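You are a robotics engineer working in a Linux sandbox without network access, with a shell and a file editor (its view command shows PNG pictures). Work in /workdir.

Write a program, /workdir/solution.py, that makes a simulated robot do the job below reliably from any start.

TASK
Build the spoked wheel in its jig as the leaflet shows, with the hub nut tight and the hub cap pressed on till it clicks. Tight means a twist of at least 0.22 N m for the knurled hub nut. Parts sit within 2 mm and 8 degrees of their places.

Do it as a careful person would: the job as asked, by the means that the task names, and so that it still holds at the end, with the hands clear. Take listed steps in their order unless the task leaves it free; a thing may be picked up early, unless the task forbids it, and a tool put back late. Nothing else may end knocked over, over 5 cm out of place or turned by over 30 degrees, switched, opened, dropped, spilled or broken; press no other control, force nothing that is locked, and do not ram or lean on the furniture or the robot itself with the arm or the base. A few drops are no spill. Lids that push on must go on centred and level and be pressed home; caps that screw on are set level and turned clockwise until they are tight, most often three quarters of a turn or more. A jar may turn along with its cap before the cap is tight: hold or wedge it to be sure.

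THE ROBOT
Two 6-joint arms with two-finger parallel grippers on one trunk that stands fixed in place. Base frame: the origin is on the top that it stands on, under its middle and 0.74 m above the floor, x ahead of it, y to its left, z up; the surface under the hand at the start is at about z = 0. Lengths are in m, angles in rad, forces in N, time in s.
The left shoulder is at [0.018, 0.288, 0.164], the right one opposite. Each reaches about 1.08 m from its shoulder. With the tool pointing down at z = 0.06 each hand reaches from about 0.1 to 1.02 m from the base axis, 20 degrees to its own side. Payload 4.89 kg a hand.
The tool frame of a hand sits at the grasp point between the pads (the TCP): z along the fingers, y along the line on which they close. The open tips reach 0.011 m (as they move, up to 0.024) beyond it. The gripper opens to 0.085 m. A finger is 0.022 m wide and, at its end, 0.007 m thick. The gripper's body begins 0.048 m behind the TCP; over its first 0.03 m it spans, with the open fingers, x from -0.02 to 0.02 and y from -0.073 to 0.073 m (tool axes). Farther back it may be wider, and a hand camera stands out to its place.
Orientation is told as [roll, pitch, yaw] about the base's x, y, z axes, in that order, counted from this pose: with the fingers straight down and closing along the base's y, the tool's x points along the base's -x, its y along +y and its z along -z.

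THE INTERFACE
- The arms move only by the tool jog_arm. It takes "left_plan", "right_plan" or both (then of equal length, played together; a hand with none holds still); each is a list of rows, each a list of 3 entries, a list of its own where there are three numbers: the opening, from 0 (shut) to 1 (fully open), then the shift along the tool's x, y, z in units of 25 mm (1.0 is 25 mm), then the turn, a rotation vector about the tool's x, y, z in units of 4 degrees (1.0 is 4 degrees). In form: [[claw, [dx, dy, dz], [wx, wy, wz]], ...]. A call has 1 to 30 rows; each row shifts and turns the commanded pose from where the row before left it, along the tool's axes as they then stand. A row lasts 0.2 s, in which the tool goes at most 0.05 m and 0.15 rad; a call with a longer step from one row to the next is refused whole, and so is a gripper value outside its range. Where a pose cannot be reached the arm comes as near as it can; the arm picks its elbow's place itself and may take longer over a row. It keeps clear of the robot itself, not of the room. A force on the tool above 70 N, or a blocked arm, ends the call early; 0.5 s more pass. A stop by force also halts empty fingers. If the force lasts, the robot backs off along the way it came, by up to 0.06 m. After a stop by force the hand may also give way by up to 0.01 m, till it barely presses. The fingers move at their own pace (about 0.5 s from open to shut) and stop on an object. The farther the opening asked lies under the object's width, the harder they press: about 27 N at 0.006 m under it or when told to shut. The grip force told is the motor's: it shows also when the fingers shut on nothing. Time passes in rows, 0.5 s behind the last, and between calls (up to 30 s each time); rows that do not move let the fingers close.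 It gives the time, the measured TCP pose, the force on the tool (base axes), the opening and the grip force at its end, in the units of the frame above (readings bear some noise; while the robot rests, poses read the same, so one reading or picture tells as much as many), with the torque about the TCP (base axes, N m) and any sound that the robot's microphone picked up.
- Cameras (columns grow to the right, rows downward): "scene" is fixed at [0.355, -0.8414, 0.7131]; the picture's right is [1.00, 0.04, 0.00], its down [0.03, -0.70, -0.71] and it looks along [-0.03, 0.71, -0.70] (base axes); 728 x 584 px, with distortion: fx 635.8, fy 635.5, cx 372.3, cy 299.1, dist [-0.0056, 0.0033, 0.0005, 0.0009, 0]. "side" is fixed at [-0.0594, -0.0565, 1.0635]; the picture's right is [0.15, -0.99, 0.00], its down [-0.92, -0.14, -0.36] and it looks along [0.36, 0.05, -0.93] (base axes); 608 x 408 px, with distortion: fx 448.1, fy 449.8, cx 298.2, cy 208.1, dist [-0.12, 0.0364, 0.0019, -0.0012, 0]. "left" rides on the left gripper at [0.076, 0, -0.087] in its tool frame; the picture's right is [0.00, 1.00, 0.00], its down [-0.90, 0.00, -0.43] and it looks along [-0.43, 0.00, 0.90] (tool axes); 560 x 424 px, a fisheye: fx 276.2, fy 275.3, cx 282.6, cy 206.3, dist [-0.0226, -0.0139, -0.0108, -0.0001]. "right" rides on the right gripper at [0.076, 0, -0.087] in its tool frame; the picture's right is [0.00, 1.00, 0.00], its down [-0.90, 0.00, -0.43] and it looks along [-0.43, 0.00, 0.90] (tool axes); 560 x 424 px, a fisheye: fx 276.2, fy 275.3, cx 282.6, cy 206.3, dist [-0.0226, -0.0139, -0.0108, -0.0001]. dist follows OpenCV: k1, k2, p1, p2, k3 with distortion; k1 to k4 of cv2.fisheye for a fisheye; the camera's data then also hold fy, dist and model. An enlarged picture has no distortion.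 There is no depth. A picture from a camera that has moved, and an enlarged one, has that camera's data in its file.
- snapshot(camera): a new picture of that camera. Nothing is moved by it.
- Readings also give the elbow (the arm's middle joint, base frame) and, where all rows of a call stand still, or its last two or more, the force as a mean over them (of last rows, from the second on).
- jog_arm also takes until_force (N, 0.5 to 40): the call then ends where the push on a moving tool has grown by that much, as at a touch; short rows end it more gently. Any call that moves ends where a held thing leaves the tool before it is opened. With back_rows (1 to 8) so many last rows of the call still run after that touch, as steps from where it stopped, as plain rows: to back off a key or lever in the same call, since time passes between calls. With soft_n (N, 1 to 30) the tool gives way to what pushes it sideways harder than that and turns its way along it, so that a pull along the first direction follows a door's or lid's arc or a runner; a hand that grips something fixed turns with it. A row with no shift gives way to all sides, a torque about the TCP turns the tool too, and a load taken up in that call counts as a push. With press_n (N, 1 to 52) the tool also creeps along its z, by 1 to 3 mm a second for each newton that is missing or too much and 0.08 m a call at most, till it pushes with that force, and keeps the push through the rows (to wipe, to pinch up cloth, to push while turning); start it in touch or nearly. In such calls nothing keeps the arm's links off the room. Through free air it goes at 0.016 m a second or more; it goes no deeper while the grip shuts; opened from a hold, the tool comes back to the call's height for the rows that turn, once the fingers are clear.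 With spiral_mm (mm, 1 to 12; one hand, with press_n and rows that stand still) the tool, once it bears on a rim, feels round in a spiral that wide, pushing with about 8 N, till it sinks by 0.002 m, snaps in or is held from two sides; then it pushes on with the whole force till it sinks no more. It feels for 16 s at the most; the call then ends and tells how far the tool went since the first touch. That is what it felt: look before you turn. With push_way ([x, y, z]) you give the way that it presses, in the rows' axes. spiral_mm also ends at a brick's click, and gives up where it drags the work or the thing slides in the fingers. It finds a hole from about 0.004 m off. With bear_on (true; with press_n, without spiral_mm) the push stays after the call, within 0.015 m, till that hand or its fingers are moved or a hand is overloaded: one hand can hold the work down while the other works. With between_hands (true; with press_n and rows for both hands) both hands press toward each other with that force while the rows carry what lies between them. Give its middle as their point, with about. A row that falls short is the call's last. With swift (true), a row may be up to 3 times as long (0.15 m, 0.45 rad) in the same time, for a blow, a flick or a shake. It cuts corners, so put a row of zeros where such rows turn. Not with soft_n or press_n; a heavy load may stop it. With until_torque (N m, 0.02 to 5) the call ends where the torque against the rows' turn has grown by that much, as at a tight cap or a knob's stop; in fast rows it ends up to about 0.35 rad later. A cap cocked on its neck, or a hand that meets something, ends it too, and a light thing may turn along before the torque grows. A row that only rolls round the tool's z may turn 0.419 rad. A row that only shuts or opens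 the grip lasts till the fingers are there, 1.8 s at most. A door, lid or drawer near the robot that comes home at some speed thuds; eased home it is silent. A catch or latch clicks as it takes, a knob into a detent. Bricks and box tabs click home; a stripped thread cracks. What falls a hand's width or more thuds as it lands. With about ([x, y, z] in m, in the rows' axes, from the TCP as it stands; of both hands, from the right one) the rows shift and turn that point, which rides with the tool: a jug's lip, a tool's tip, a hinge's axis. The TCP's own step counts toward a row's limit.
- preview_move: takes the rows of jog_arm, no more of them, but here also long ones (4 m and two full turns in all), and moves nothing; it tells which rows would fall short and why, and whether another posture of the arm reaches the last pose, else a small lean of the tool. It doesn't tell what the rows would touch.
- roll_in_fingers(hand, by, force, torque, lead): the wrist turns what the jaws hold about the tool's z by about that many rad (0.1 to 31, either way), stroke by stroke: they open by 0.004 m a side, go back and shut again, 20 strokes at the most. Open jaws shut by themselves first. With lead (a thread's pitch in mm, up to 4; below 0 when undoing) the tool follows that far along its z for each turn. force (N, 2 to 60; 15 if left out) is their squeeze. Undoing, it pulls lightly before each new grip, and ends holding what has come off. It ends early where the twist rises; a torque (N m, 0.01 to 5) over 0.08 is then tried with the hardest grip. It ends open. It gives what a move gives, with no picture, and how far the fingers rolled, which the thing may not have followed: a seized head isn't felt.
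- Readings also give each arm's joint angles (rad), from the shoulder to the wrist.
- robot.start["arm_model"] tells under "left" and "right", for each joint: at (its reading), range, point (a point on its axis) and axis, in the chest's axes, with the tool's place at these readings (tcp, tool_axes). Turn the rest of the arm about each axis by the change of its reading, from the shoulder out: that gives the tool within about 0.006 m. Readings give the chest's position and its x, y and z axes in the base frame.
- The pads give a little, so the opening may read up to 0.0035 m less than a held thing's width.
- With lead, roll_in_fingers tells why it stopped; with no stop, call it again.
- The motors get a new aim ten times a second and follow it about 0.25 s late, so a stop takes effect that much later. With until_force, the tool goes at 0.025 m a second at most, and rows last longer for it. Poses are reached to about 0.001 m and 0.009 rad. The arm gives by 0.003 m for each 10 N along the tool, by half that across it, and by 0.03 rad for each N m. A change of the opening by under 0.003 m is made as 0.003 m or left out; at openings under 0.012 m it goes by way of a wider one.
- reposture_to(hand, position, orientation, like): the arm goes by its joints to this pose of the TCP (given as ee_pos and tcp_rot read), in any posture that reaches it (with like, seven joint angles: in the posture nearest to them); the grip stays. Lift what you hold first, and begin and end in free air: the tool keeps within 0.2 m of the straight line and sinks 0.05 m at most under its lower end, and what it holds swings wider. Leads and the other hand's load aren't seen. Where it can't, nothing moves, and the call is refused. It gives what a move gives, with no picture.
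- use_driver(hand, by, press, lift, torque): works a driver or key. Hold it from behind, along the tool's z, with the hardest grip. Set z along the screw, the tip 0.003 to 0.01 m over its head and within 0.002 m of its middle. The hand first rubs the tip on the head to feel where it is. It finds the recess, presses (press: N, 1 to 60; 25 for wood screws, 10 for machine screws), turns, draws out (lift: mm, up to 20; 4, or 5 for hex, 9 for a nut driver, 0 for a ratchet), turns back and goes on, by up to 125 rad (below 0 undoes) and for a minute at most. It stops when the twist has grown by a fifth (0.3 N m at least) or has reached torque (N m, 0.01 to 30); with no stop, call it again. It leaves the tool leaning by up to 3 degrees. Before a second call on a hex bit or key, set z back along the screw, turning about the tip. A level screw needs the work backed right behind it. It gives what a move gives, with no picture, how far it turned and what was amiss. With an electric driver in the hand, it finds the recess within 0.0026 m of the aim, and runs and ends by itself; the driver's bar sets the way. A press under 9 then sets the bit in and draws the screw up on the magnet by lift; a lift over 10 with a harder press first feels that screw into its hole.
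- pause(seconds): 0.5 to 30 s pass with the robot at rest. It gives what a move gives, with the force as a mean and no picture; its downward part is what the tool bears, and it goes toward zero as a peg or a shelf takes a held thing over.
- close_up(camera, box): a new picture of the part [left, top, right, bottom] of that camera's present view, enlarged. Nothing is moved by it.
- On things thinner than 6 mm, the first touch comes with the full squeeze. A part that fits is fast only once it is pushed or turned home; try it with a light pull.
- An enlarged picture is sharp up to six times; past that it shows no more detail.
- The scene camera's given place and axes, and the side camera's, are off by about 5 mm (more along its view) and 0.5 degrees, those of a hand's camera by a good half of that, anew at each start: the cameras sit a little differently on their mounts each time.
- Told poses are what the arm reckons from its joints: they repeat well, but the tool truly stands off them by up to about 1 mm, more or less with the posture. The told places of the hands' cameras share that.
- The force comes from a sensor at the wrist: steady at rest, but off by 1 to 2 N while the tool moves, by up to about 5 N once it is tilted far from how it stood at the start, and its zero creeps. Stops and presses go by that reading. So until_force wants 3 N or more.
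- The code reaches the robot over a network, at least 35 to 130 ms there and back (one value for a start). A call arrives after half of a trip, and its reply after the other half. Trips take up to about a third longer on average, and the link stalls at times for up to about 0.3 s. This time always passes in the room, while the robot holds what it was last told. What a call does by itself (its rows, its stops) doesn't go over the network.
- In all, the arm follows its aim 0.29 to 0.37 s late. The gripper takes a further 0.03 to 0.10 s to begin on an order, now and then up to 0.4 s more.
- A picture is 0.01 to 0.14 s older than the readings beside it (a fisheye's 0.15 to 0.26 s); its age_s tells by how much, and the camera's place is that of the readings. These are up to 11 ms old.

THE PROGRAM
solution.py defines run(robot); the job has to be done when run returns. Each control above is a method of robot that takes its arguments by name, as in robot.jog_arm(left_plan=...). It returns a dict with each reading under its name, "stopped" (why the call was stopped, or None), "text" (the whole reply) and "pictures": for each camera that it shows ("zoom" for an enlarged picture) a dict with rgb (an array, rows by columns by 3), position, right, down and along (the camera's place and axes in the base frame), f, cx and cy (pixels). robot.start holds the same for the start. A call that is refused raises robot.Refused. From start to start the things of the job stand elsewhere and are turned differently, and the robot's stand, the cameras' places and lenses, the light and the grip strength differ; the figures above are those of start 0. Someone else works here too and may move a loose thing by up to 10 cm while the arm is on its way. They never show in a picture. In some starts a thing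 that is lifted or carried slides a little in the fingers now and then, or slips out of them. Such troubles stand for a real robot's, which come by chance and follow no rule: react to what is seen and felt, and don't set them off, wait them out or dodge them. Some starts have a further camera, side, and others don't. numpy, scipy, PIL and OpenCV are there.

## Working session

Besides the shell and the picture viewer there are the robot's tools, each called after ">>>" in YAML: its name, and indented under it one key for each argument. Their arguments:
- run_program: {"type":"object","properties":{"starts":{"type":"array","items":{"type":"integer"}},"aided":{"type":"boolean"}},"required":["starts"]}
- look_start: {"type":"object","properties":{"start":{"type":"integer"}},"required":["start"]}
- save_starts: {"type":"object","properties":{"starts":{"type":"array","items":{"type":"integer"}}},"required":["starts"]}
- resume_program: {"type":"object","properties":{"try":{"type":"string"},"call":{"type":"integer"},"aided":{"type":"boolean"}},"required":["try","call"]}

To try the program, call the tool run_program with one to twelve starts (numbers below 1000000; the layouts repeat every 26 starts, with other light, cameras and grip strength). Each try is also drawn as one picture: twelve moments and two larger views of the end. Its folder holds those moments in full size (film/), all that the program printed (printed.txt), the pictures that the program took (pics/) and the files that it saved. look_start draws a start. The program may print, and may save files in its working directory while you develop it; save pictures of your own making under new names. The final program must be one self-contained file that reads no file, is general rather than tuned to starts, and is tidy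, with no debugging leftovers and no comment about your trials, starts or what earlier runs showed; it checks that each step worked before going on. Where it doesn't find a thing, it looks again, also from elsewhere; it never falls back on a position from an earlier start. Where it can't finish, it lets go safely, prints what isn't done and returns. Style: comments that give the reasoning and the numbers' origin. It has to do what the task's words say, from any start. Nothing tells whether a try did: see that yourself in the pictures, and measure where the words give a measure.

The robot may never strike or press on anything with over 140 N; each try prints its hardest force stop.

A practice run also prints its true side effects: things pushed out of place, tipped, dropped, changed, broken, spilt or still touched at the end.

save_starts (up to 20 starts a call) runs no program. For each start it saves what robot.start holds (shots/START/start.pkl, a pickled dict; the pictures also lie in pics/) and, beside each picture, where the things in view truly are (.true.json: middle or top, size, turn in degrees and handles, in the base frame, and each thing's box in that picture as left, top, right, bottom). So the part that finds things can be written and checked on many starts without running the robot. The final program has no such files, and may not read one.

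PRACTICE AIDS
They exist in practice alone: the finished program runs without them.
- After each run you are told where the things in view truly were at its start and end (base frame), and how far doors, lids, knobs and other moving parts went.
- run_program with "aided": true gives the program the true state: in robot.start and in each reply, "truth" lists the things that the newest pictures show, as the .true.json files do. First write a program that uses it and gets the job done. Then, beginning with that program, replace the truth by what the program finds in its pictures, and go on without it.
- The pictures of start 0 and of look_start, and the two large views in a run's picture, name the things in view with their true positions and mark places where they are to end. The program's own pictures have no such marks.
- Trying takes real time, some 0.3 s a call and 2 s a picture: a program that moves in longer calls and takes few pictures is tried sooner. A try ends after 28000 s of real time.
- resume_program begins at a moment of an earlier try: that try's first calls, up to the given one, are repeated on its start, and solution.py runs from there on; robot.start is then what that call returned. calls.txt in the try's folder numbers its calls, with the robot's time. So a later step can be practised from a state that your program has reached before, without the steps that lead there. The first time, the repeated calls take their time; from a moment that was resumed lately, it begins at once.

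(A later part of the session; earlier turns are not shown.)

```bash
cd /workdir && cat src/40_kinematics.py src/60_arm.py src/70_grasp.py
```

```text
# --------------------------------------------------------------------------
# The arms' geometry, as robot.start["arm_model"] gives it. The left arm is
# the right one's mirror image. Of the seven readings the third is no joint.
# --------------------------------------------------------------------------

OTHER = {"left": "right", "right": "left"}
MIRROR = {"right": np.eye(4), "left": np.diag([1.0, -1.0, 1.0, 1.0])}
SHOULDER = np.array([0.06, -0.42, 0.164])
UPPER_ARM, FOREARM, WRIST_ASIDE, WRIST_AHEAD, WRIST_TO_TCP = 0.425, 0.392, 0.134, 0.1, 0.242
FINGERS_DOWN = turn(y=np.pi)
CAMERA_MOUNT = shift(0.0763, 0, -0.0868) @ turn(y=-0.4454) @ turn(z=np.pi / 2)
WIDE_OPEN = 0.085


def tool_at(side, joints):
    base, upper, elbow, wrist, lean, roll = joints
    pitch = upper + elbow - wrist
    centre = (UPPER_ARM * np.sin(upper) + FOREARM * np.sin(upper + elbow) + WRIST_AHEAD * np.cos(pitch),
              WRIST_ASIDE,
              UPPER_ARM * np.cos(upper) + FOREARM * np.cos(upper + elbow) - WRIST_AHEAD * np.sin(pitch))
    tool = (shift(*SHOULDER) @ turn(z=base) @ shift(*centre) @ turn(y=pitch) @ turn(x=np.pi / 2 - lean)
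            @ turn(z=-roll) @ FINGERS_DOWN @ shift(z=WRIST_TO_TCP))
    return MIRROR[side] @ tool @ MIRROR[side]


def joints_for(side, tool, slack=0.0):
    """The elbow-up posture for a tool pose, or None where it is out of comfortable reach."""
    tool = MIRROR[side] @ tool @ MIRROR[side]
    centre = tool[:3, 3] - WRIST_TO_TCP * tool[:3, 2] - SHOULDER
    out = norm(centre[:2])
    if out < 0.26 - slack:    # nearer than this, the hand meets its own shoulder
        return None
    base = np.arctan2(centre[1], centre[0]) - np.arcsin(WRIST_ASIDE / out)
    M = turn(z=-base) @ tool @ FINGERS_DOWN
    pitch, lean, roll = np.arctan2(M[0, 2], M[2, 2]), np.arccos(-M[1, 2]), np.arctan2(-M[1, 0], M[1, 1])
    ahead = np.sqrt(out ** 2 - WRIST_ASIDE ** 2) - WRIST_AHEAD * np.cos(pitch)
    above = centre[2] + WRIST_AHEAD * np.sin(pitch)
    bend = (ahead ** 2 + above ** 2 - UPPER_ARM ** 2 - FOREARM ** 2) / (2 * UPPER_ARM * FOREARM)
    if not np.cos(2.8) < bend < np.cos(0.3) + slack or abs(lean - np.pi / 2) > 1.2 or abs(roll) > 2.9 + slack:
        return None
    elbow = np.arccos(bend)
    upper = np.arctan2(ahead, above) - np.arctan2(FOREARM * np.sin(elbow), UPPER_ARM + FOREARM * bend)
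    return np.array([base, upper, elbow, upper + elbow - pitch, lean, roll])


def tip_reach(opening):
    """How far the fingertips stand beyond the TCP: the links swing forward as they close.

    Measured by touching the table with these openings.
    """
    return np.interp(opening / MM, [10, 20, 30, 42, 57, 70, 85], [24.3, 24.2, 23.5, 22.2, 19.5, 16.1, 11.0]) * MM


def fingers_down(x, y, z, yaw=0.0, pitch=0.0):
    return shift(x, y, z) @ turn(z=yaw) @ turn(y=pitch) @ FINGERS_DOWN


def straight(start, end, step=0.046, turn_step=0.138):
    """Poses from start (left out) to end, within a row's limits of 0.05 m and 0.15 rad."""
    way, spin = end[:3, 3] - start[:3, 3], rotvec(inv(start) @ end)
    n = int(np.ceil(max(norm(way) / step, norm(spin) / turn_step, 1e-6)))
    return [shift(*way * k / n) @ start @ turn(*spin * k / n) for k in range(1, n + 1)]


def through(*stations):
    return [row for a, b in zip(stations, stations[1:]) for row in straight(a, b)]


def swept(side, start, end, keep_height=True):
    """Poses from start to end by even joint motion, which keeps the wrist off its stops and
    the hand off its own shoulder. None if some of it is out of reach."""
    first, last = joints_for(side, start, slack=0.02), joints_for(side, end)
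    if first is None or last is None:
        return None
    shares = np.linspace(0, 1, 2 + int(np.abs(last - first).max() / 0.12))[1:-1]
    stations = [tool_at(side, first + (last - first) * share) for share in shares]
    if keep_height:
        for station, share in zip(stations, shares):
            station[2, 3] = start[2, 3] + (end[2, 3] - start[2, 3]) * share
        if any(joints_for(side, station, slack=0.02) is None for station in stations):
            return None
    return through(start, *stations, end)


def gripper_shape(opening):
    """What the fingers and their links hide from the hand's own camera, in the tool's axes."""
    s = Shape()
    half, tip = opening / 2 / MM, tip_reach(opening) / MM
    boxes = [(11.3, half - 0.4, half + 7.5, tip - 42, tip - 1.5), (9, half, half + 15, tip - 42, tip - 7),
             (14, half + 1.5, half + 22, tip - 55, tip - 36), (14, half + 14, half + 42, tip - 75, tip - 42)]
    for share in (0, 0.33, 0.67, 1):        # the inner link runs from the finger to the palm
        y, z = half + 2 + share * (5 - half), tip - 55 + share * (-25 - tip)
        boxes.append((19.5, y, y + 45, z - 12, z + 3))
    for x, y0, y1, z0, z1 in boxes:
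        s.box((-x, y0, z0), (x, y1, z1))
        s.box((-x, -y1, z0), (x, -y0, z1))
    return s


def hand_balls(opening):
    """Balls (x, y, z, radius) that fill the hand, in the tool's axes. The first six are the fingertips."""
    half, tip = opening / 2 / MM, tip_reach(opening) / MM
    finger = [(x, half + 3.5, tip - 3, 3) for x in (-8.3, 0, 8.3)]
    finger += [(x, half + 7, tip - back, 7) for x in (-4, 4) for back in (13, 23, 33)]
    finger += [(0, half + 13, tip - 48, 15), (0, half + 28, tip - 60, 15), (0, 0.5 * half + 37, -70, 20)]
    balls = [(x, side * y, z, r) for x, y, z, r in finger for side in (-1, 1)]
    balls += [(0, 0, -70, 22), (0, 0, -110, 42), (0, 0, -165, 48), (0, 0, -242, 68), (82, 0, -100, 30)]
    return np.array(balls) * MM


def arm_balls(side, joints):
    """Balls along the forearm, and beside its ends for the elbow and the first wrist joint, in the base frame."""
    base, upper, elbow = joints[:3]
    along, aside, radii = np.array([(0, 1, 0.06), (0, 0, 0.06), (0.6, 0, 0.05), (0.8, 0, 0.05), (1, 0, 0.06),
                                    (1, 1, 0.06)]).T
    points = np.c_[UPPER_ARM * np.sin(upper) + along * FOREARM * np.sin(upper + elbow), aside * WRIST_ASIDE,
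                   UPPER_ARM * np.cos(upper) + along * FOREARM * np.cos(upper + elbow)]
    return np.c_[apply(MIRROR[side] @ shift(*SHOULDER) @ turn(z=base), points), radii]


def shoulder_shape(upper_arm):
    """The right arm's foot and shoulder, turned with its first joint, and its upper arm if that stands upright."""
    s = Shape()
    s.tube(0, 76, 0, 30)
    s.tube(0, 62, 30, 235)
    for half_x, half_z in ((60, 25), (45, 45), (25, 60)):
        s.box((-half_x, 0, 164 - half_z), (half_x, 208, 164 + half_z))
    if upper_arm:
        s.tube(0, 55, 164, 650, at=(0, 138))
    return s


def mast_shape():
    s = Shape()
    s.tube(0, 48, 0, 95)
    s.box((-80, -28, 85), (80, 28, 115))
    for k in range(9):      # the pole leans back by a fifth
        s.tube(0, 32, 95 + 100 * k, 195 + 100 * k, at=(-20 * k, 0))
    return s


def shoulder_at(side, base):
    return MIRROR[side] @ shift(*SHOULDER[:2]) @ turn(z=base)


# Parked, an arm stands folded over its own foot with the upper arm behind it, off the work.
PARKED = np.array([1.48, 0, 0.35, 0.35, np.pi / 2, 0])
OWN_SHOULDER, PARKED_ARM, MAST = shoulder_shape(False), shoulder_shape(True), mast_shape()


# --------------------------------------------------------------------------
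# One arm with its gripper and its camera
# --------------------------------------------------------------------------

class NoWay(Trouble):
    """The hand can't get to a pose without meeting something."""


class Lost(Trouble):
    """The part is no longer in the fingers, or no longer where it was seen."""

    def __init__(self, part, why):
        super().__init__(f"the {part.kind.name} {why}")
        self.part = part


class Arm:
    def __init__(self, robot, side, readings):
        self.robot, self.side, self.readings = robot, side, readings    # both arms share the readings
        self.claw = WIDE_OPEN               # the opening asked for
        self.part = self.hold = None        # what it holds, and that part's pose in the tool's axes
        self.mount_error = np.eye(4)
        self.calibrated = self.parked = self.clicked = False
        self.lens = robot.snapshot(camera=side)["pictures"][side]
        # With the hand open, these two patches of the picture always show its grey links.
        grey = np.concatenate([self.lens["rgb"][315:345, 60:130], self.lens["rgb"][315:345, 435:505]]).reshape(-1, 3)
        self.white = np.median(grey / np.maximum(grey.mean(1, keepdims=True), 1), axis=0)

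    def read(self, name):
        return np.array(self.readings[f"{self.side}_{name}"], float)

    @property
    def tool(self):
        return pose(self.read("ee_pos"), Rotation.from_euler("xyz", self.read("tcp_rot")).as_matrix()) @ FINGERS_DOWN

    @property
    def joints(self):
        return np.delete(self.read("joint angles"), 2)

    def plan(self, poses):
        steps = [inv(a) @ b for a, b in zip([self.tool, *poses], poses)]
        return {f"{self.side}_plan": [[float(self.claw / WIDE_OPEN), (step[:3, 3] / (25 * MM)).tolist(),
                                       (np.degrees(rotvec(step)) / 4).tolist()] for step in steps]}

    def can_follow(self, poses):
        """Asks the robot, which knows its own body best."""
        some = poses[::-1][::1 + len(poses) // 31][::-1]
        try:
            return "fall short" not in self.robot.preview_move(**self.plan(some))["text"]
        except self.robot.Refused:
            return False

    def follow(self, poses, **options):
        """Plays the poses as rows and returns why the robot stopped early, if it did."""
        for first in range(0, len(poses), 30):
            reply = self.robot.jog_arm(**self.plan(poses[first:first + 30]), **options)
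            self.readings.update(reply)
            self.clicked |= any(sound in str(reply.get("heard")) for sound in ("snap", "click"))
            if self.part:
                self.part.place = self.tool @ self.hold
                if self.read("opening") < self.claw + 2 * MM:       # nothing keeps the fingers apart
                    part, self.part = self.part, None
                    raise Lost(part, "slipped out of the fingers")
            if self.readings["stopped"]:
                return self.readings["stopped"]
        return None

    def move(self, poses):
        """A move through free air. The arm lags behind its aim, so a still row ends it."""
        stopped = self.follow([*poses, poses[-1]])
        if stopped:
            raise Trouble(f"the {self.side} arm was stopped: {stopped}")

    def settle(self, target):
        """Brings the tool onto a pose as nearly as its aims, in steps of 1 mm and 0.009 rad, allow."""
        for _ in range(4):
            if np.abs(self.tool - target)[:3, 3].max() < 0.6 * MM and norm(rotvec(inv(self.tool) @ target)) < 0.008:
                return
            self.move(straight(self.tool, target))
        if norm((self.tool - target)[:3, 3]) > 2.5 * MM:
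            raise Trouble(f"the {self.side} arm falls short of its aim")

    def touch(self, target, force=6):
        """Goes slowly toward a pose, and stops at the first touch."""
        return self.follow([*straight(self.tool, target, 3 * MM), target], until_force=force)

    def grip(self, opening):
        self.claw = np.clip(opening, 0, WIDE_OPEN)
        self.follow([self.tool] * 3)

    def let_go(self):
        """Opens by 5 mm a side, which clears the part and stays off its neighbours."""
        self.part = None
        self.grip(self.read("opening") + 10 * MM)

    def roll(self, **options):
        """Turns what lies between the fingers, stroke by stroke, and returns how far they rolled."""
        self.readings.update(self.robot.roll_in_fingers(hand=self.side, **options))
        self.claw = min(self.read("opening"), WIDE_OPEN)
        return abs(self.readings["fingers rolled"])

    def twist(self, asked):
        """The twist, in N m, at which the last roll ended; 0 if it met none."""
        why = str(self.readings["stopped"])
        told = re.search(r"at about ([\d.]+) N m", why)
        return float(told[1]) if told else asked * ("torque" in why)

    def by_joints(self, *postures):
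        stations = [self.tool]
        for a, b in zip([self.joints, *postures], postures):
            stations += [tool_at(self.side, q) for q in np.linspace(a, b, 2 + int(np.abs(b - a).max() / 0.07))[1:]]
        self.move(through(*stations))

    @property
    def ready(self):
        """High over its own side of the bench, clear of the leaflet and of the other arm."""
        return fingers_down(0.38, 0.28 if self.side == "left" else -0.28, 0.38)

    def park(self):
        """From the ready pose; it folds first and swings inward after, to pass the mast."""
        self.by_joints(PARKED * (0.3, 1, 1, 1, 1, 1), PARKED)
        self.parked = True

    def unpark(self):
        if self.parked:
            self.by_joints(PARKED * (0.3, 1, 1, 1, 1, 1), joints_for(self.side, self.ready))
            self.parked = False

    def view(self, picture):
        # A picture tells the hand's orientation with more digits than the readings do.
        axes = Rotation.from_matrix(np.c_[picture["right"], picture["down"], picture["along"]]).as_matrix()
        tool = pose(self.read("ee_pos"), axes @ CAMERA_MOUNT[:3, :3].T)
        hand = [(gripper_shape(self.read("opening")), tool)]
        return View(picture, tool @ CAMERA_MOUNT, self.mount_error, self.white, hand)

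    def snapshot(self):
        self.follow([self.tool])    # a picture is up to 0.26 s old, so the arm has to have been at rest
        return self.view(self.robot.snapshot(camera=self.side)["pictures"][self.side])

    def close_up(self, point, radius):
        """An enlarged picture of what lies within `radius` of a point."""
        wide = View(self.lens, self.tool @ CAMERA_MOUNT, self.mount_error)
        size, half = np.array(wide.rgb.shape[1::-1]), max(radius * wide.scale(point), 30)
        middle = np.clip(wide.project(point), 10, size - 10)
        box = np.clip([middle - half, middle + half], 0, size).astype(int).ravel().tolist()
        return self.view(self.robot.close_up(camera=self.side, box=box)["pictures"]["zoom"])


# --------------------------------------------------------------------------
# Choosing how to take a part
# --------------------------------------------------------------------------

CRUISE = 0.145          # a TCP height at which even the hub, held, passes over the built wheel
STAND_OFF = 0.10        # from so far behind its grasp the hand takes a last look at a part
PLAYS = (16 * MM, 7 * MM, 4 * MM)       # the fingers come down this much wider than the part; less where it is tight
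SQUEEZE = 8 * MM        # asked this far under the part's width, the fingers press their hardest
DETOUR = 4.0            # what setting a part down to take it anew costs, against about 0 for the best direct grasp
LEANS = (-0.8, -0.65, -0.45, -0.25, 0, 0.25, 0.45, 0.65, 0.8, 0.95, 1.1)    # farther, camera or wrist meet the table


@dataclass(eq=False)
class Grasp:
    tool: np.ndarray
    width: float        # of the part between the pads
    set_down: tuple     # the hand's lean and bank for setting the part down to take it anew; None: it goes straight in
    cost: float
    plays: tuple = PLAYS
    side: str = None
    opening: float = None
    way_out: list = ()


def raised(tool, height):
    return shift(z=max(height - tool[2, 3], 0)) @ tool


def lifted(tool):
    """Where the hand goes from a grasp: up till the part is free, then back the way it came."""
    return shift(z=0.04) @ tool @ shift(z=-0.06)


def close_by(tool, other):
    return norm((tool - other)[:3, 3]) < 20 * MM and norm(rotvec(inv(tool) @ other)) < 0.3


def pad_offset(kind, width, heights):
    """Where on the pads the grip point comes to lie, as the tool's shift from it.

    `heights` lists (lean, height of the grip point over the surface) for taking and for setting down.
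    A leaning fingertip dips one corner, which has to stay 1.5 mm over the surface in both.
    """
    aside, depth = np.meshgrid(np.arange(-6, 7) * MM, np.arange(kind.depth, -2.1 * MM, -0.5 * MM))
    fits = np.all([height - depth * np.cos(lean) + aside * np.sin(lean) - 11 * MM * abs(np.sin(lean)) > 1.49 * MM
                   for lean, height in heights], axis=0)
    if not fits.any():
        return None
    deepest = np.argmax(np.where(fits, depth - 0.2 * np.abs(aside), -1))
    return shift(aside.flat[deepest], 0, depth.flat[deepest] - tip_reach(width))


def straight_holds(part):
    """Yields the grasps in which the part can go straight to its seat.

    A slight lean, or a bank across a thin spoke, takes the hand's bulk away from what stands close by.
    """
    kind = part.kind
    # A spoke that doesn't lie flat on the table or the jig's board is borne at its ends, with room under its middle.
    flat = kind is SPOKE and part.rests_on(0, BOARD_TOP)
    spins, banks = ((0, np.pi), (0, -0.17, 0.17)) if kind is SPOKE else (np.arange(24) * np.pi / 12, (0,))
    for lean in (0, -0.25, 0.25):
        offset = pad_offset(kind, kind.width, [(lean, 2 * MM if flat else kind.depth + 1.5 * MM)])
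        for (rank, grip), spin, bank in product(enumerate(np.array(kind.grips) * MM), spins, banks):
            tool = part.place @ fingers_down(*grip, spin, lean) @ turn(x=bank) @ offset
            if tilt_of(tool @ FINGERS_DOWN) < 0.8:
                cost = 0.5 * rank + (8 if flat else 3) * abs(lean) + 6 * abs(bank) + tilt_of(tool @ FINGERS_DOWN)
                yield Grasp(tool, kind.width, None, cost)


def passing_holds(part):
    """Yields grasps, with the jaws closing about level, from which the part is set down
    in the open, as nearly upright as the wrist can turn it."""
    kind, axis = part.kind, part.place[:3, 2]
    if kind is SPOKE or abs(axis[2]) < 0.96:
        along = part.place[:3, 0] if kind is SPOKE else axis
        yaws = np.arctan2(along[1], along[0]) + np.array([0, np.pi])
    else:
        yaws = np.arange(24) * np.pi / 12
    rests = [(sign * tilt, kind.resting(tilt)) for tilt in np.radians(sorted(kind.tilts)) for sign in (1, -1)]
    grips = [(np.array(grip) * MM, kind.width) for grip in kind.grips]
    grips += [(np.array(grip) * MM, width * MM) for grip, width in kind.spare_grips]
    # A thin spoke is held better by fingertips that pass it, though it then falls a little when it is set down.
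    manners = list(product((5 * MM, 2.5 * MM, 0), (0, -0.25, 0.25))) if kind is SPOKE else [(0, 0)]
    for (rank, (grip, width)), yaw, lean in product(enumerate(grips), yaws, LEANS):
        point = apply(part.place, grip)
        tilt = np.arctan2(axis @ (np.cos(yaw), np.sin(yaw), 0), axis[2])
        for rest, resting in rests:
            after = np.clip(wrap(lean + rest - tilt), LEANS[0], LEANS[-1])
            short = abs(after - wrap(lean + rest - tilt))
            if short < 0.2:     # from so near, every part tips the rest of the way by itself
                break
        else:
            continue
        no_better = abs(rest) > max(abs(tilt) - 0.5, 0.1)
        cost = DETOUR + 2 * abs(rest) + 3 * no_better + 6 * short + abs(after - 0.1) + abs(lean) + 0.2 * rank
        for more, bank in manners:
            tool = fingers_down(*point, yaw, lean) @ turn(x=bank)
            heights = [(lean, point[2] - part.foot + more), (after, apply(resting, grip)[2] + more)]
            if abs(tool[:3, 1] @ axis) < 0.4 and (offset := pad_offset(kind, width, heights)) is not None:
                shallow = ((manners[0][0] - more) / (3 * MM)) ** 2
                yield Grasp(tool @ offset, width, (after, 0), cost + shallow + 3 * abs(tool[:3, 1] @ axis))


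def edge_holds(part):
    """Yields grasps by its faces of a spoke that stands on its edge. Set down banked, it topples."""
    if part.kind is not SPOKE or abs(part.place[2, 1]) < 0.6:
        return
    for x, roll, spin, lean in product((-40, -52, -28, -64, -16, -76, -4), (-1, 1), (0, np.pi), (0, -0.3, 0.3)):
        edge_up = part.place @ shift(x * MM, 0, 2 * MM) @ turn(x=roll * np.pi / 2)
        tool = edge_up @ fingers_down(0, 0, 0, spin, lean) @ pad_offset(SPOKE, 4 * MM, [(lean, 3.5 * MM)])
        if (steepness := tilt_of(tool @ FINGERS_DOWN)) < 1.0:
            yield Grasp(tool, 4 * MM, (lean, 0.6), DETOUR + 1 + abs(x + 36) / 40 + steepness + abs(lean))


def wall_holds(part):
    """Yields grasps with one finger in the part's hole, which need the least room round it."""
    kind, middle = part.kind, part.kind.shape.middle
    if kind.bore:
        inner = np.sqrt(kind.bore ** 2 - (11 * MM) ** 2)        # the flat pad bears on the hole with its edges
        face = part.place @ shift(*middle) @ turn(y=np.pi * (part.place[2, 2] < 0))
        for spin, side in product(np.arange(24) * np.pi / 12, (-1, 1)):
            tool = face @ fingers_down(0, 0, -1.5 * MM, spin) @ shift(0, side * (inner / 2 + kind.width / 4), -tip_reach(0))
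            if tilt_of(face) < 0.9:
                yield Grasp(tool, kind.width / 2 - inner, (0, 0), DETOUR + 3 + 2 * tilt_of(part.place), PLAYS[1:])


def rated(bench, part, arm, holds):
    """The holds with room for a hand, each with its cost: best is roomy, untried, and near the arm that is at work."""
    grasps = []
    for side, play, width in product(OTHER, PLAYS, {hold.width for hold in holds}):
        some = [hold for hold in holds if hold.width == width and play in hold.plays]
        for opening in (width + play, width):
            rooms = bench.room(side, [hold.tool for hold in some], opening, part, clutter=False)
            some = [hold for hold, room in zip(some, rooms) if room > 0.5 * MM]
        tools = [hold.tool @ shift(z=-back) for hold in some for back in (5 * MM, 0.015, 0.03, STAND_OFF)]
        # The clutter's true shape isn't known, so it only counts against a grasp; the fingers feel their way.
        rooms, guesses = (bench.room(side, tools, width + play, part, clutter=clutter).reshape(-1, 4).min(1)
                          for clutter in (False, part.foot < BOARD_TOP / 2))
        for hold, room, guess in zip(some, rooms, guesses):
            tool, behind = hold.tool, hold.tool @ shift(z=-STAND_OFF)
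            joints, *on_the_way = (joints_for(side, at) for at in (tool, behind, raised(lifted(tool), CRUISE)))
            if room > 0.5 * MM and all(posture is not None for posture in (joints, *on_the_way)):
                travel = 0.1 * abs(joints[5] - arm.joints[5]) + 0.03 * joints[5] ** 2 + 0.4 * (not close_by(arm.tool, behind))
                cramped = 2 * np.clip(1 - guess / (12 * MM), 0, 2) ** 2 + 3 * (guess < 0) - 8 * guess + PLAYS.index(play) ** 2
                tried = sum(norm((tool - old)[:3, 3]) < 12 * MM and abs(tool[:3, 1] @ old[:3, 1]) > 0.9 for old in bench.tried)
                grasps.append(replace(hold, cost=hold.cost + travel + cramped + 3 * tried, side=side, opening=width + play))
    return grasps


def grasps_of(bench, part, arm):
    """Yields the good direct grasps and then, as they take long to work out, the best of all others."""
    direct = rated(bench, part, arm, list(straight_holds(part)))
    yield [grasp for grasp in direct if grasp.cost < DETOUR]
    others = rated(bench, part, arm, [*passing_holds(part), *edge_holds(part), *wall_holds(part)])
    yield sorted(others + [grasp for grasp in direct if grasp.cost >= DETOUR], key=lambda grasp: grasp.cost)[:150]
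```

```bash
cd /workdir && cp -r src dev/old/src_028 && cat dev/ed.py && cat dev/t13.py && cat dev/drops.py && ls runs | tail -20
```

```text
def _p(f): return '/workdir/'+(f if '/' in f else f'src/{f}.py')
def sub(f,a,b,n=1):
    f=_p(f); s=open(f).read(); assert s.count(a)>=1,(f,a); assert n!=1 or s.count(a)==1,('many',f,a); open(f,'w').write(s.replace(a,b))
def cut(f,a,b,new):
    f=_p(f); s=open(f).read(); i=s.index(a); j=s.index(b,i+1) if b else len(s); open(f,'w').write(s[:i]+new+s[j:])
exec(open('dev/common.py').read())
cv2.setNumThreads(1)
# offline find_strays:  t13.py RUN[:idx,idx] ...
I=[]
def truth_of(L,i):
    T=[]
    for e in L[i-1:i+5][::-1]:
        for t in e['truth'] or []:
            if not any(norm(np.subtract(t['centre'],o['centre']))<.004 and t['name']==o['name'] for o in T): T.append(t)
    return T
def bench_at(r,L,i):
    B=Bench.__new__(Bench); B.__dict__.update(pickle.load(open(f'runs/{r}/bench.pkl','rb'))); e=L[i]
    B.rim=B.pin=e['hunt']['rim']; B.parts=[Part(KD[n],p,b) for n,p,b in e['parts']]; B.ruled_out=[]; B.tried=[]; B.lost=[]; return B
_sl=Bench.settle_lead; SL=[]
def sl(self,*a):
    r=_sl(self,*a); SL.append(r); return r
Bench.settle_lead=sl
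if __name__=='__main__':
  for a in sys.argv[1:]:
    r,_,w=a.partition(':'); L=log(r)
    for i,e in enumerate(L):
        if 'hunt' not in e or w and str(i) not in w.split(','): continue
        B=bench_at(r,L,i); V=[newview(L[k]) for k in(i,i+2,i+4)]; old=list(B.parts); t=time.time(); SL.clear(); B.find_strays(V,e['hunt']['centre'],.14); T=truth_of(L,i)
        new=[p for p in B.parts if p not in old]
        print(r,i,f'{time.time()-t:.0f}s',[(round(float(s),2),round(np.degrees(tilt_of(p)))) for s,p in sorted(SL,key=lambda x:-x[0])[:6]],end=' ')
        for p in new:
            x=min([x for x in T if x['name'].endswith(p.kind.name)],key=lambda x:norm(p.middle-x['centre']),default=None)
            print(p.kind.name,(p.middle*1e3).round(),x and ((p.middle-x['centre'])*1e3).round(),x and x['tilt'],end=' ')
        print(); I.append(draw(V[0],[(p.kind.shape,p.place) for p in new],text=f'{r} {i}'))
  sheet(I,4,390)


# ---- DEV ONLY: opens the fingers on the way to the wheel, to practise picking things up again
RNG=None; CHANCE=dict(hub=.4,spoke=.25,ring=.5,cover=.6,nut=.6,bush=.7,cap=.8); DONE=set()
_go=Job.go
def go(self,*targets,arm=None):
    global RNG
    a=self.arm; step=self.to_do[0] if self.to_do else None
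    if RNG is None: RNG=np.random.default_rng(int(self.robot.start['pictures']['left']['rgb'].sum())%2**31)
    if a.part and STACK and STACK[-1]=='set_in' and step.name not in DONE:
        DONE.add(step.name)
        if RNG.random()<CHANCE[step.kind.name] and (P:=next(filter(None,(self.route(a,t) for t in targets)),None)):
            k=min(int(RNG.random()*2*len(P)),len(P)); P=[a.tool]+P; P=P[:k+1]+[P[k]@shift(*(inv(P[k])@P[min(k+1,len(P)-1)])[:3,3]*.3)]*3; k+=1; plan=a.plan(P[-30:] if len(P)<=30 else (a.follow(P[:-10]),P[-10:])[1])
            for row in plan[a.side+'_plan'][-3:]: row[0]=float((a.part.kind.width+.014)/WIDE_OPEN)
            a.readings.update(self.robot.jog_arm(**plan)); part,a.part=a.part,None; part.place=a.tool@a.hold; a.claw=part.kind.width+.014
            raise Lost(part,f'DROPPED at {(part.middle*1e3).round()}')
    return _go(self,*targets,arm=arm)
Job.go=go
_ts=Job.look_round
def lr(self,p):
    CUR['lr']=CUR.get('lr',{}); n=CUR['lr'][self.to_do[0].name]=CUR['lr'].get(self.to_do[0].name,0)+1
    if n>9: raise SystemError('too many hunts')
    return _ts(self,p)
Job.look_round=lr
025_start7
025_start9
026_start15
026_start16
026_start18
026_start19
026_start20
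026_start25
027_start15
027_start16
027_start18
027_start19
027_start2
027_start20
028_start15
028_start16
028_start18
028_start19
028_start20
028_start48
```

```bash
cd /workdir && cat dev/trace.py dev/t15.py dev/tr.sh dev/nuttest.py; df -h . | tail -1
```

```text
# ---- DEV ONLY
import pickle,traceback,time,functools,builtins
np.set_printoptions(precision=1,suppress=True,linewidth=200)
LOG=[]; TR=[]; _run=run; STACK=[]; CUR={}
def note(*a): TR.append(f"{CUR.get('t',0):6.1f} "+' '.join(map(str,a)))
def print(*a): note('!!',*a); builtins.print(f"{CUR.get('t',0):.0f}",*a)
def nm(shape): return next((k.name for k in KINDS if k.shape is shape),None) or next(n for n in('RIM','PIN','RIM_PINS') if globals()[n] is shape)
def fmt(T): return f"{T[:3,3]*1e3} yaw {np.degrees(yaw_of(T)):.1f} tilt {np.degrees(tilt_of(T)):.1f}"
def traced(cls,name,after=None,quiet=False):
    if not hasattr(cls,name): return
    f=getattr(cls,name)
    def g(self,*a,**k):
        STACK.append(name)
        if not quiet: note(name,*[getattr(x,'name',None) or (x.kind.name+' '+fmt(x.place) if isinstance(x,Part) else x if isinstance(x,(str,float)) else '') for x in a])
        try:
            r=f(self,*a,**k)
            if after: after(self,r,*a)
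            return r
        finally: STACK.pop()
    setattr(cls,name,g)
_view=Arm.view
def view(self,p):
    v=_view(self,p); v.entry=dict(tag=STACK[-1] if STACK else '',t=CUR.get('t'),hand=self.side,pic={**p,'rgb':cv2.imencode('.png',np.ascontiguousarray(p['rgb']))[1]},tool=self.tool,op=float(self.read('opening')),white=self.white,mount=self.mount_error,fits=[],hold=self.hold if self.part else None,truth=CUR.get('truth'),
      parts=[(q.kind.name,q.place.copy(),q.built) for q in CUR['job'].bench.parts] if CUR['job'].bench else []); v.idx=len(LOG); LOG.append(v.entry); return v
Arm.view=view
_fit=fit
def fit(views,shape,place,spread,reach=2*MM,others=(),*a,**k):
    r=_fit(views,shape,place,spread,reach,others,*a,**k)
    if 'find_missing' not in STACK and 'find_strays' not in STACK:
        s=support(views,shape,r,others); kind=next((k for k in KINDS if k.shape is shape),None)
        for v in views: v.entry['fits'].append((nm(shape),r,s,place)); v.entry['camera']=v.camera
        note(f"    #{views[-1].idx} {STACK[-1]} {nm(shape)} {fmt(r)} sup {s:.2f}",'')
    return r
for n in('do_step','survey','look_round','set_down','tighten_nut','press_cap','steady_rim'): traced(Job,n)
for n in('look_at','look_at_wheel','check_seat','unseated_spokes'): traced(Job,n,quiet=True)
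traced(Job,'take',lambda s,r,*a: note('  took',(g:=s.grasp).side,fmt(g.tool@FINGERS_DOWN),g.set_down,f'cost {g.cost:.1f} op',s.arm.read('opening'),s.arm.read('gripper_force')))
traced(Job,'calibrate',lambda s,r: note('  mount',s.arm.mount_error[:3,3]*1e3,rotvec(s.arm.mount_error)*1e3))
traced(Job,'run_nut_down',quiet=True)
traced(Job,'close_on',lambda s,r,p,g: r and note('  close_on',r,'op',s.arm.read('opening'),g.width,g.opening,g.set_down,'tips in part',apply(inv(p.place)@s.arm.tool,(0,0,tip_reach(g.width)))*1e3),quiet=True)
traced(Job,'set_in',lambda s,r,step: note('  seated',fmt(s.arm.part.place),f'short {s.arm.part.place[2,3]*1e3-step.height:.1f}'),quiet=True)
_fm=Bench.find_missing
def fm(self,*a):
    old=list(self.parts); STACK.append('find_missing')
    try: _fm(self,*a)
    finally: STACK.pop()
    if len(old)<16: note('  parts',len(self.parts),' '.join(f'{p.kind.name}{(p.middle*1e3).round().astype(int)}' for p in self.parts if p not in old))
Bench.find_missing=fm
_fs=Bench.find_strays; _sl=Bench.settle_lead
def fs(self,views,centre,radius):
    views[0].entry['hunt']=dict(centre=centre,rim=self.rim,board=self.board,leaflet=self.leaflet); old=list(self.parts); t=time.process_time(); STACK.append('find_strays'); CUR['sl']=[]
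    try: _fs(self,views,centre,radius)
    finally: STACK.pop()
    views[0].entry['found']=[(p.kind.name,p.place) for p in self.parts if p not in old]
    note(f'  strays #{views[0].idx}',centre*1e3,'gone',[p.kind.name for p in old if p not in self.parts],'new',[f'{p.kind.name} {p.middle*1e3} yaw {np.degrees(yaw_of(p.place)):.0f} tilt {np.degrees(tilt_of(p.place)):.0f}' for p in self.parts if p not in old],np.round(sorted(CUR['sl'])[::-1][:4],2).tolist(),f'{time.process_time()-t:.0f}s')
def sl(self,*a):
    r=_sl(self,*a); CUR['sl'].append(r[0]); return r
Bench.find_strays=fs; Bench.settle_lead=sl
traced(Arm,'touch',lambda s,r,T,*a: note('    touch',bool(r),(s.tool-T)[:3,3]*1e3,'F',s.read('contact_force')),quiet=True)
_lih=Job.look_in_hand
def lih(self,*a,**k):
    STACK.append('in_hand'); h=self.arm.hold; m=self.arm.part.kind.shape.middle
    try: r=_lih(self,*a,**k)
    finally: STACK.pop()
    note('  inhand',(apply(self.arm.hold,m)-apply(h,m))*1e3,np.degrees(rotvec(self.arm.hold@inv(h)))); return r
Job.look_in_hand=lih
_init=Job.__init__
def init(self,robot): CUR['job']=self; self.bench=None; _init(self,robot)
Job.__init__=init
class Spy:
    def __init__(s,r): s.r=r; s.start=r.start; s.Refused=r.Refused
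    def __getattr__(s,n):
        def g(**k):
            r=getattr(s.r,n)(**k); CUR['t']=r.get('t',CUR.get('t',0)); CUR['n']=CUR.get('n',0)+1
            if r.get('truth'): CUR['truth']=r['truth']
            if r.get('heard') or (r.get('stopped') and 'as much as was asked' not in r['stopped']) or n=='roll_in_fingers' or 'press_n' in k or 'until_torque' in k:
                h=k.get('hand') or ('left' if 'left_plan' in k else 'right')
                note('    *',n,CUR['n'],{a:b for a,b in k.items() if 'plan' not in a and a!='push_way'},'|',r.get('stopped'),'|',r.get('heard'),r.get('fingers rolled',''),np.array(r[h+'_ee_pos'])*1e3,r[h+'_contact_force'],r[h+'_wrist_torque'],r[h+'_opening'])
            if n=='preview_move' and 'fall short' in r['text']: CUR['short']=CUR.get('short',0)+1
            return r
        return g
def run(robot):
    try: _run(Spy(robot))
    except SystemError as e: print(e)
    except Exception: print(traceback.format_exc()[-700:])
    finally:
        b=CUR['job'].bench
        print('END left',len(CUR['job'].to_do),'cpu',round(time.process_time()),'refusals',CUR.get('short',0))
        open('trace.txt','w').write('\n'.join(TR)+'\n'); pickle.dump(LOG,open('log.pkl','wb'))
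        if b: pickle.dump({k:v for k,v in b.__dict__.items() if isinstance(v,np.ndarray)},open('bench.pkl','wb'))
import sys; a=sys.argv[1:]; sys.argv=['x']; __name__='x'
exec(open('dev/t13.py').read())
r=a[0]; L=log(r); i=int(a[1]); e=L[i]; B=bench_at(r,L,i); V=[newview(L[k]) for k in(i,i+2,i+4)]; n=len(B.parts)
B.find_strays(V,e['hunt']['centre'],.14); part=B.parts[-1]; print(part.kind.name,part.middle,np.degrees(tilt_of(part.place)),[(round(float(s),2),round(np.degrees(tilt_of(p)))) for s,p in sorted(SL,key=lambda x:-x[0])[:5]])
class A: tool=e['tool']; side=e['hand']; joints=joints_for(e['hand'],e['tool'],.05)
t=time.time(); G=sorted(sum(grasps_of(B,part,A),[]),key=lambda g:g.cost); print(len(G),round(time.time()-t,1),[(g.side,round(float(g.cost),1),g.set_down and round(float(g.set_down[0]),2),round(g.width*1e3),round(g.opening*1e3),round(float(B.room(g.side,[g.tool],g.opening,part,clutter=False)[0]*1e3),1),(apply(inv(part.place)@g.tool,(0,0,tip_reach(g.width)))*1e3).round().tolist()) for g in G[:4]])
sheet([draw(v,[(part.kind.shape,part.place)],B.things(part)) for v in V],3,500)
if G and B.in_wheel(part): t=time.time(); k,W=next(((k,W) for k,g in enumerate(G) if (W:=B.way_out(part,g.tool,g.width))),(0,[])); G=G[k:]; print("grasp",k,G[0].width); print([((w-G[0].tool)[:3,3]*1e3).round().astype(int).tolist() for w in W],time.time()-t)
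#!/bin/bash
# tr.sh RUN from to
awk -v a=${2:-0} -v b=${3:-99999} '$1>=a && $1<=b' /workdir/runs/$1/trace.txt | grep -v "in_hand\|calibrate\|look_round$\| take \|do_step" | sed 's/; the commanded pose is now the measured one//; s/  */ /g' | cut -c1-${4:-210}

_sg=Spy.__getattr__
def sg(s,n):
    g=_sg(s,n)
    if n!='roll_in_fingers': return g
    def h(**k):
        r=g(**k)
        if r['stopped']:
            a=CUR['job'].arm; a.readings.update(r); a.grip(NUT.width-SQUEEZE); T=a.tool; out=[]
            for i in range(1,12):
                U=T@turn(z=.012*i); a.follow([U,U]); q=a.read('wrist_torque')[2]; out.append(f"{rotvec(inv(T)@a.tool)[2]:.3f}:{q:.2f}")
                if abs(q)>.27: break
            print('twist',*out); a.follow([T,T]); a.grip(.062)
        return r
    return h
Spy.__getattr__=sg
/dev/vda        252G  7.0G   75G   9% /
```

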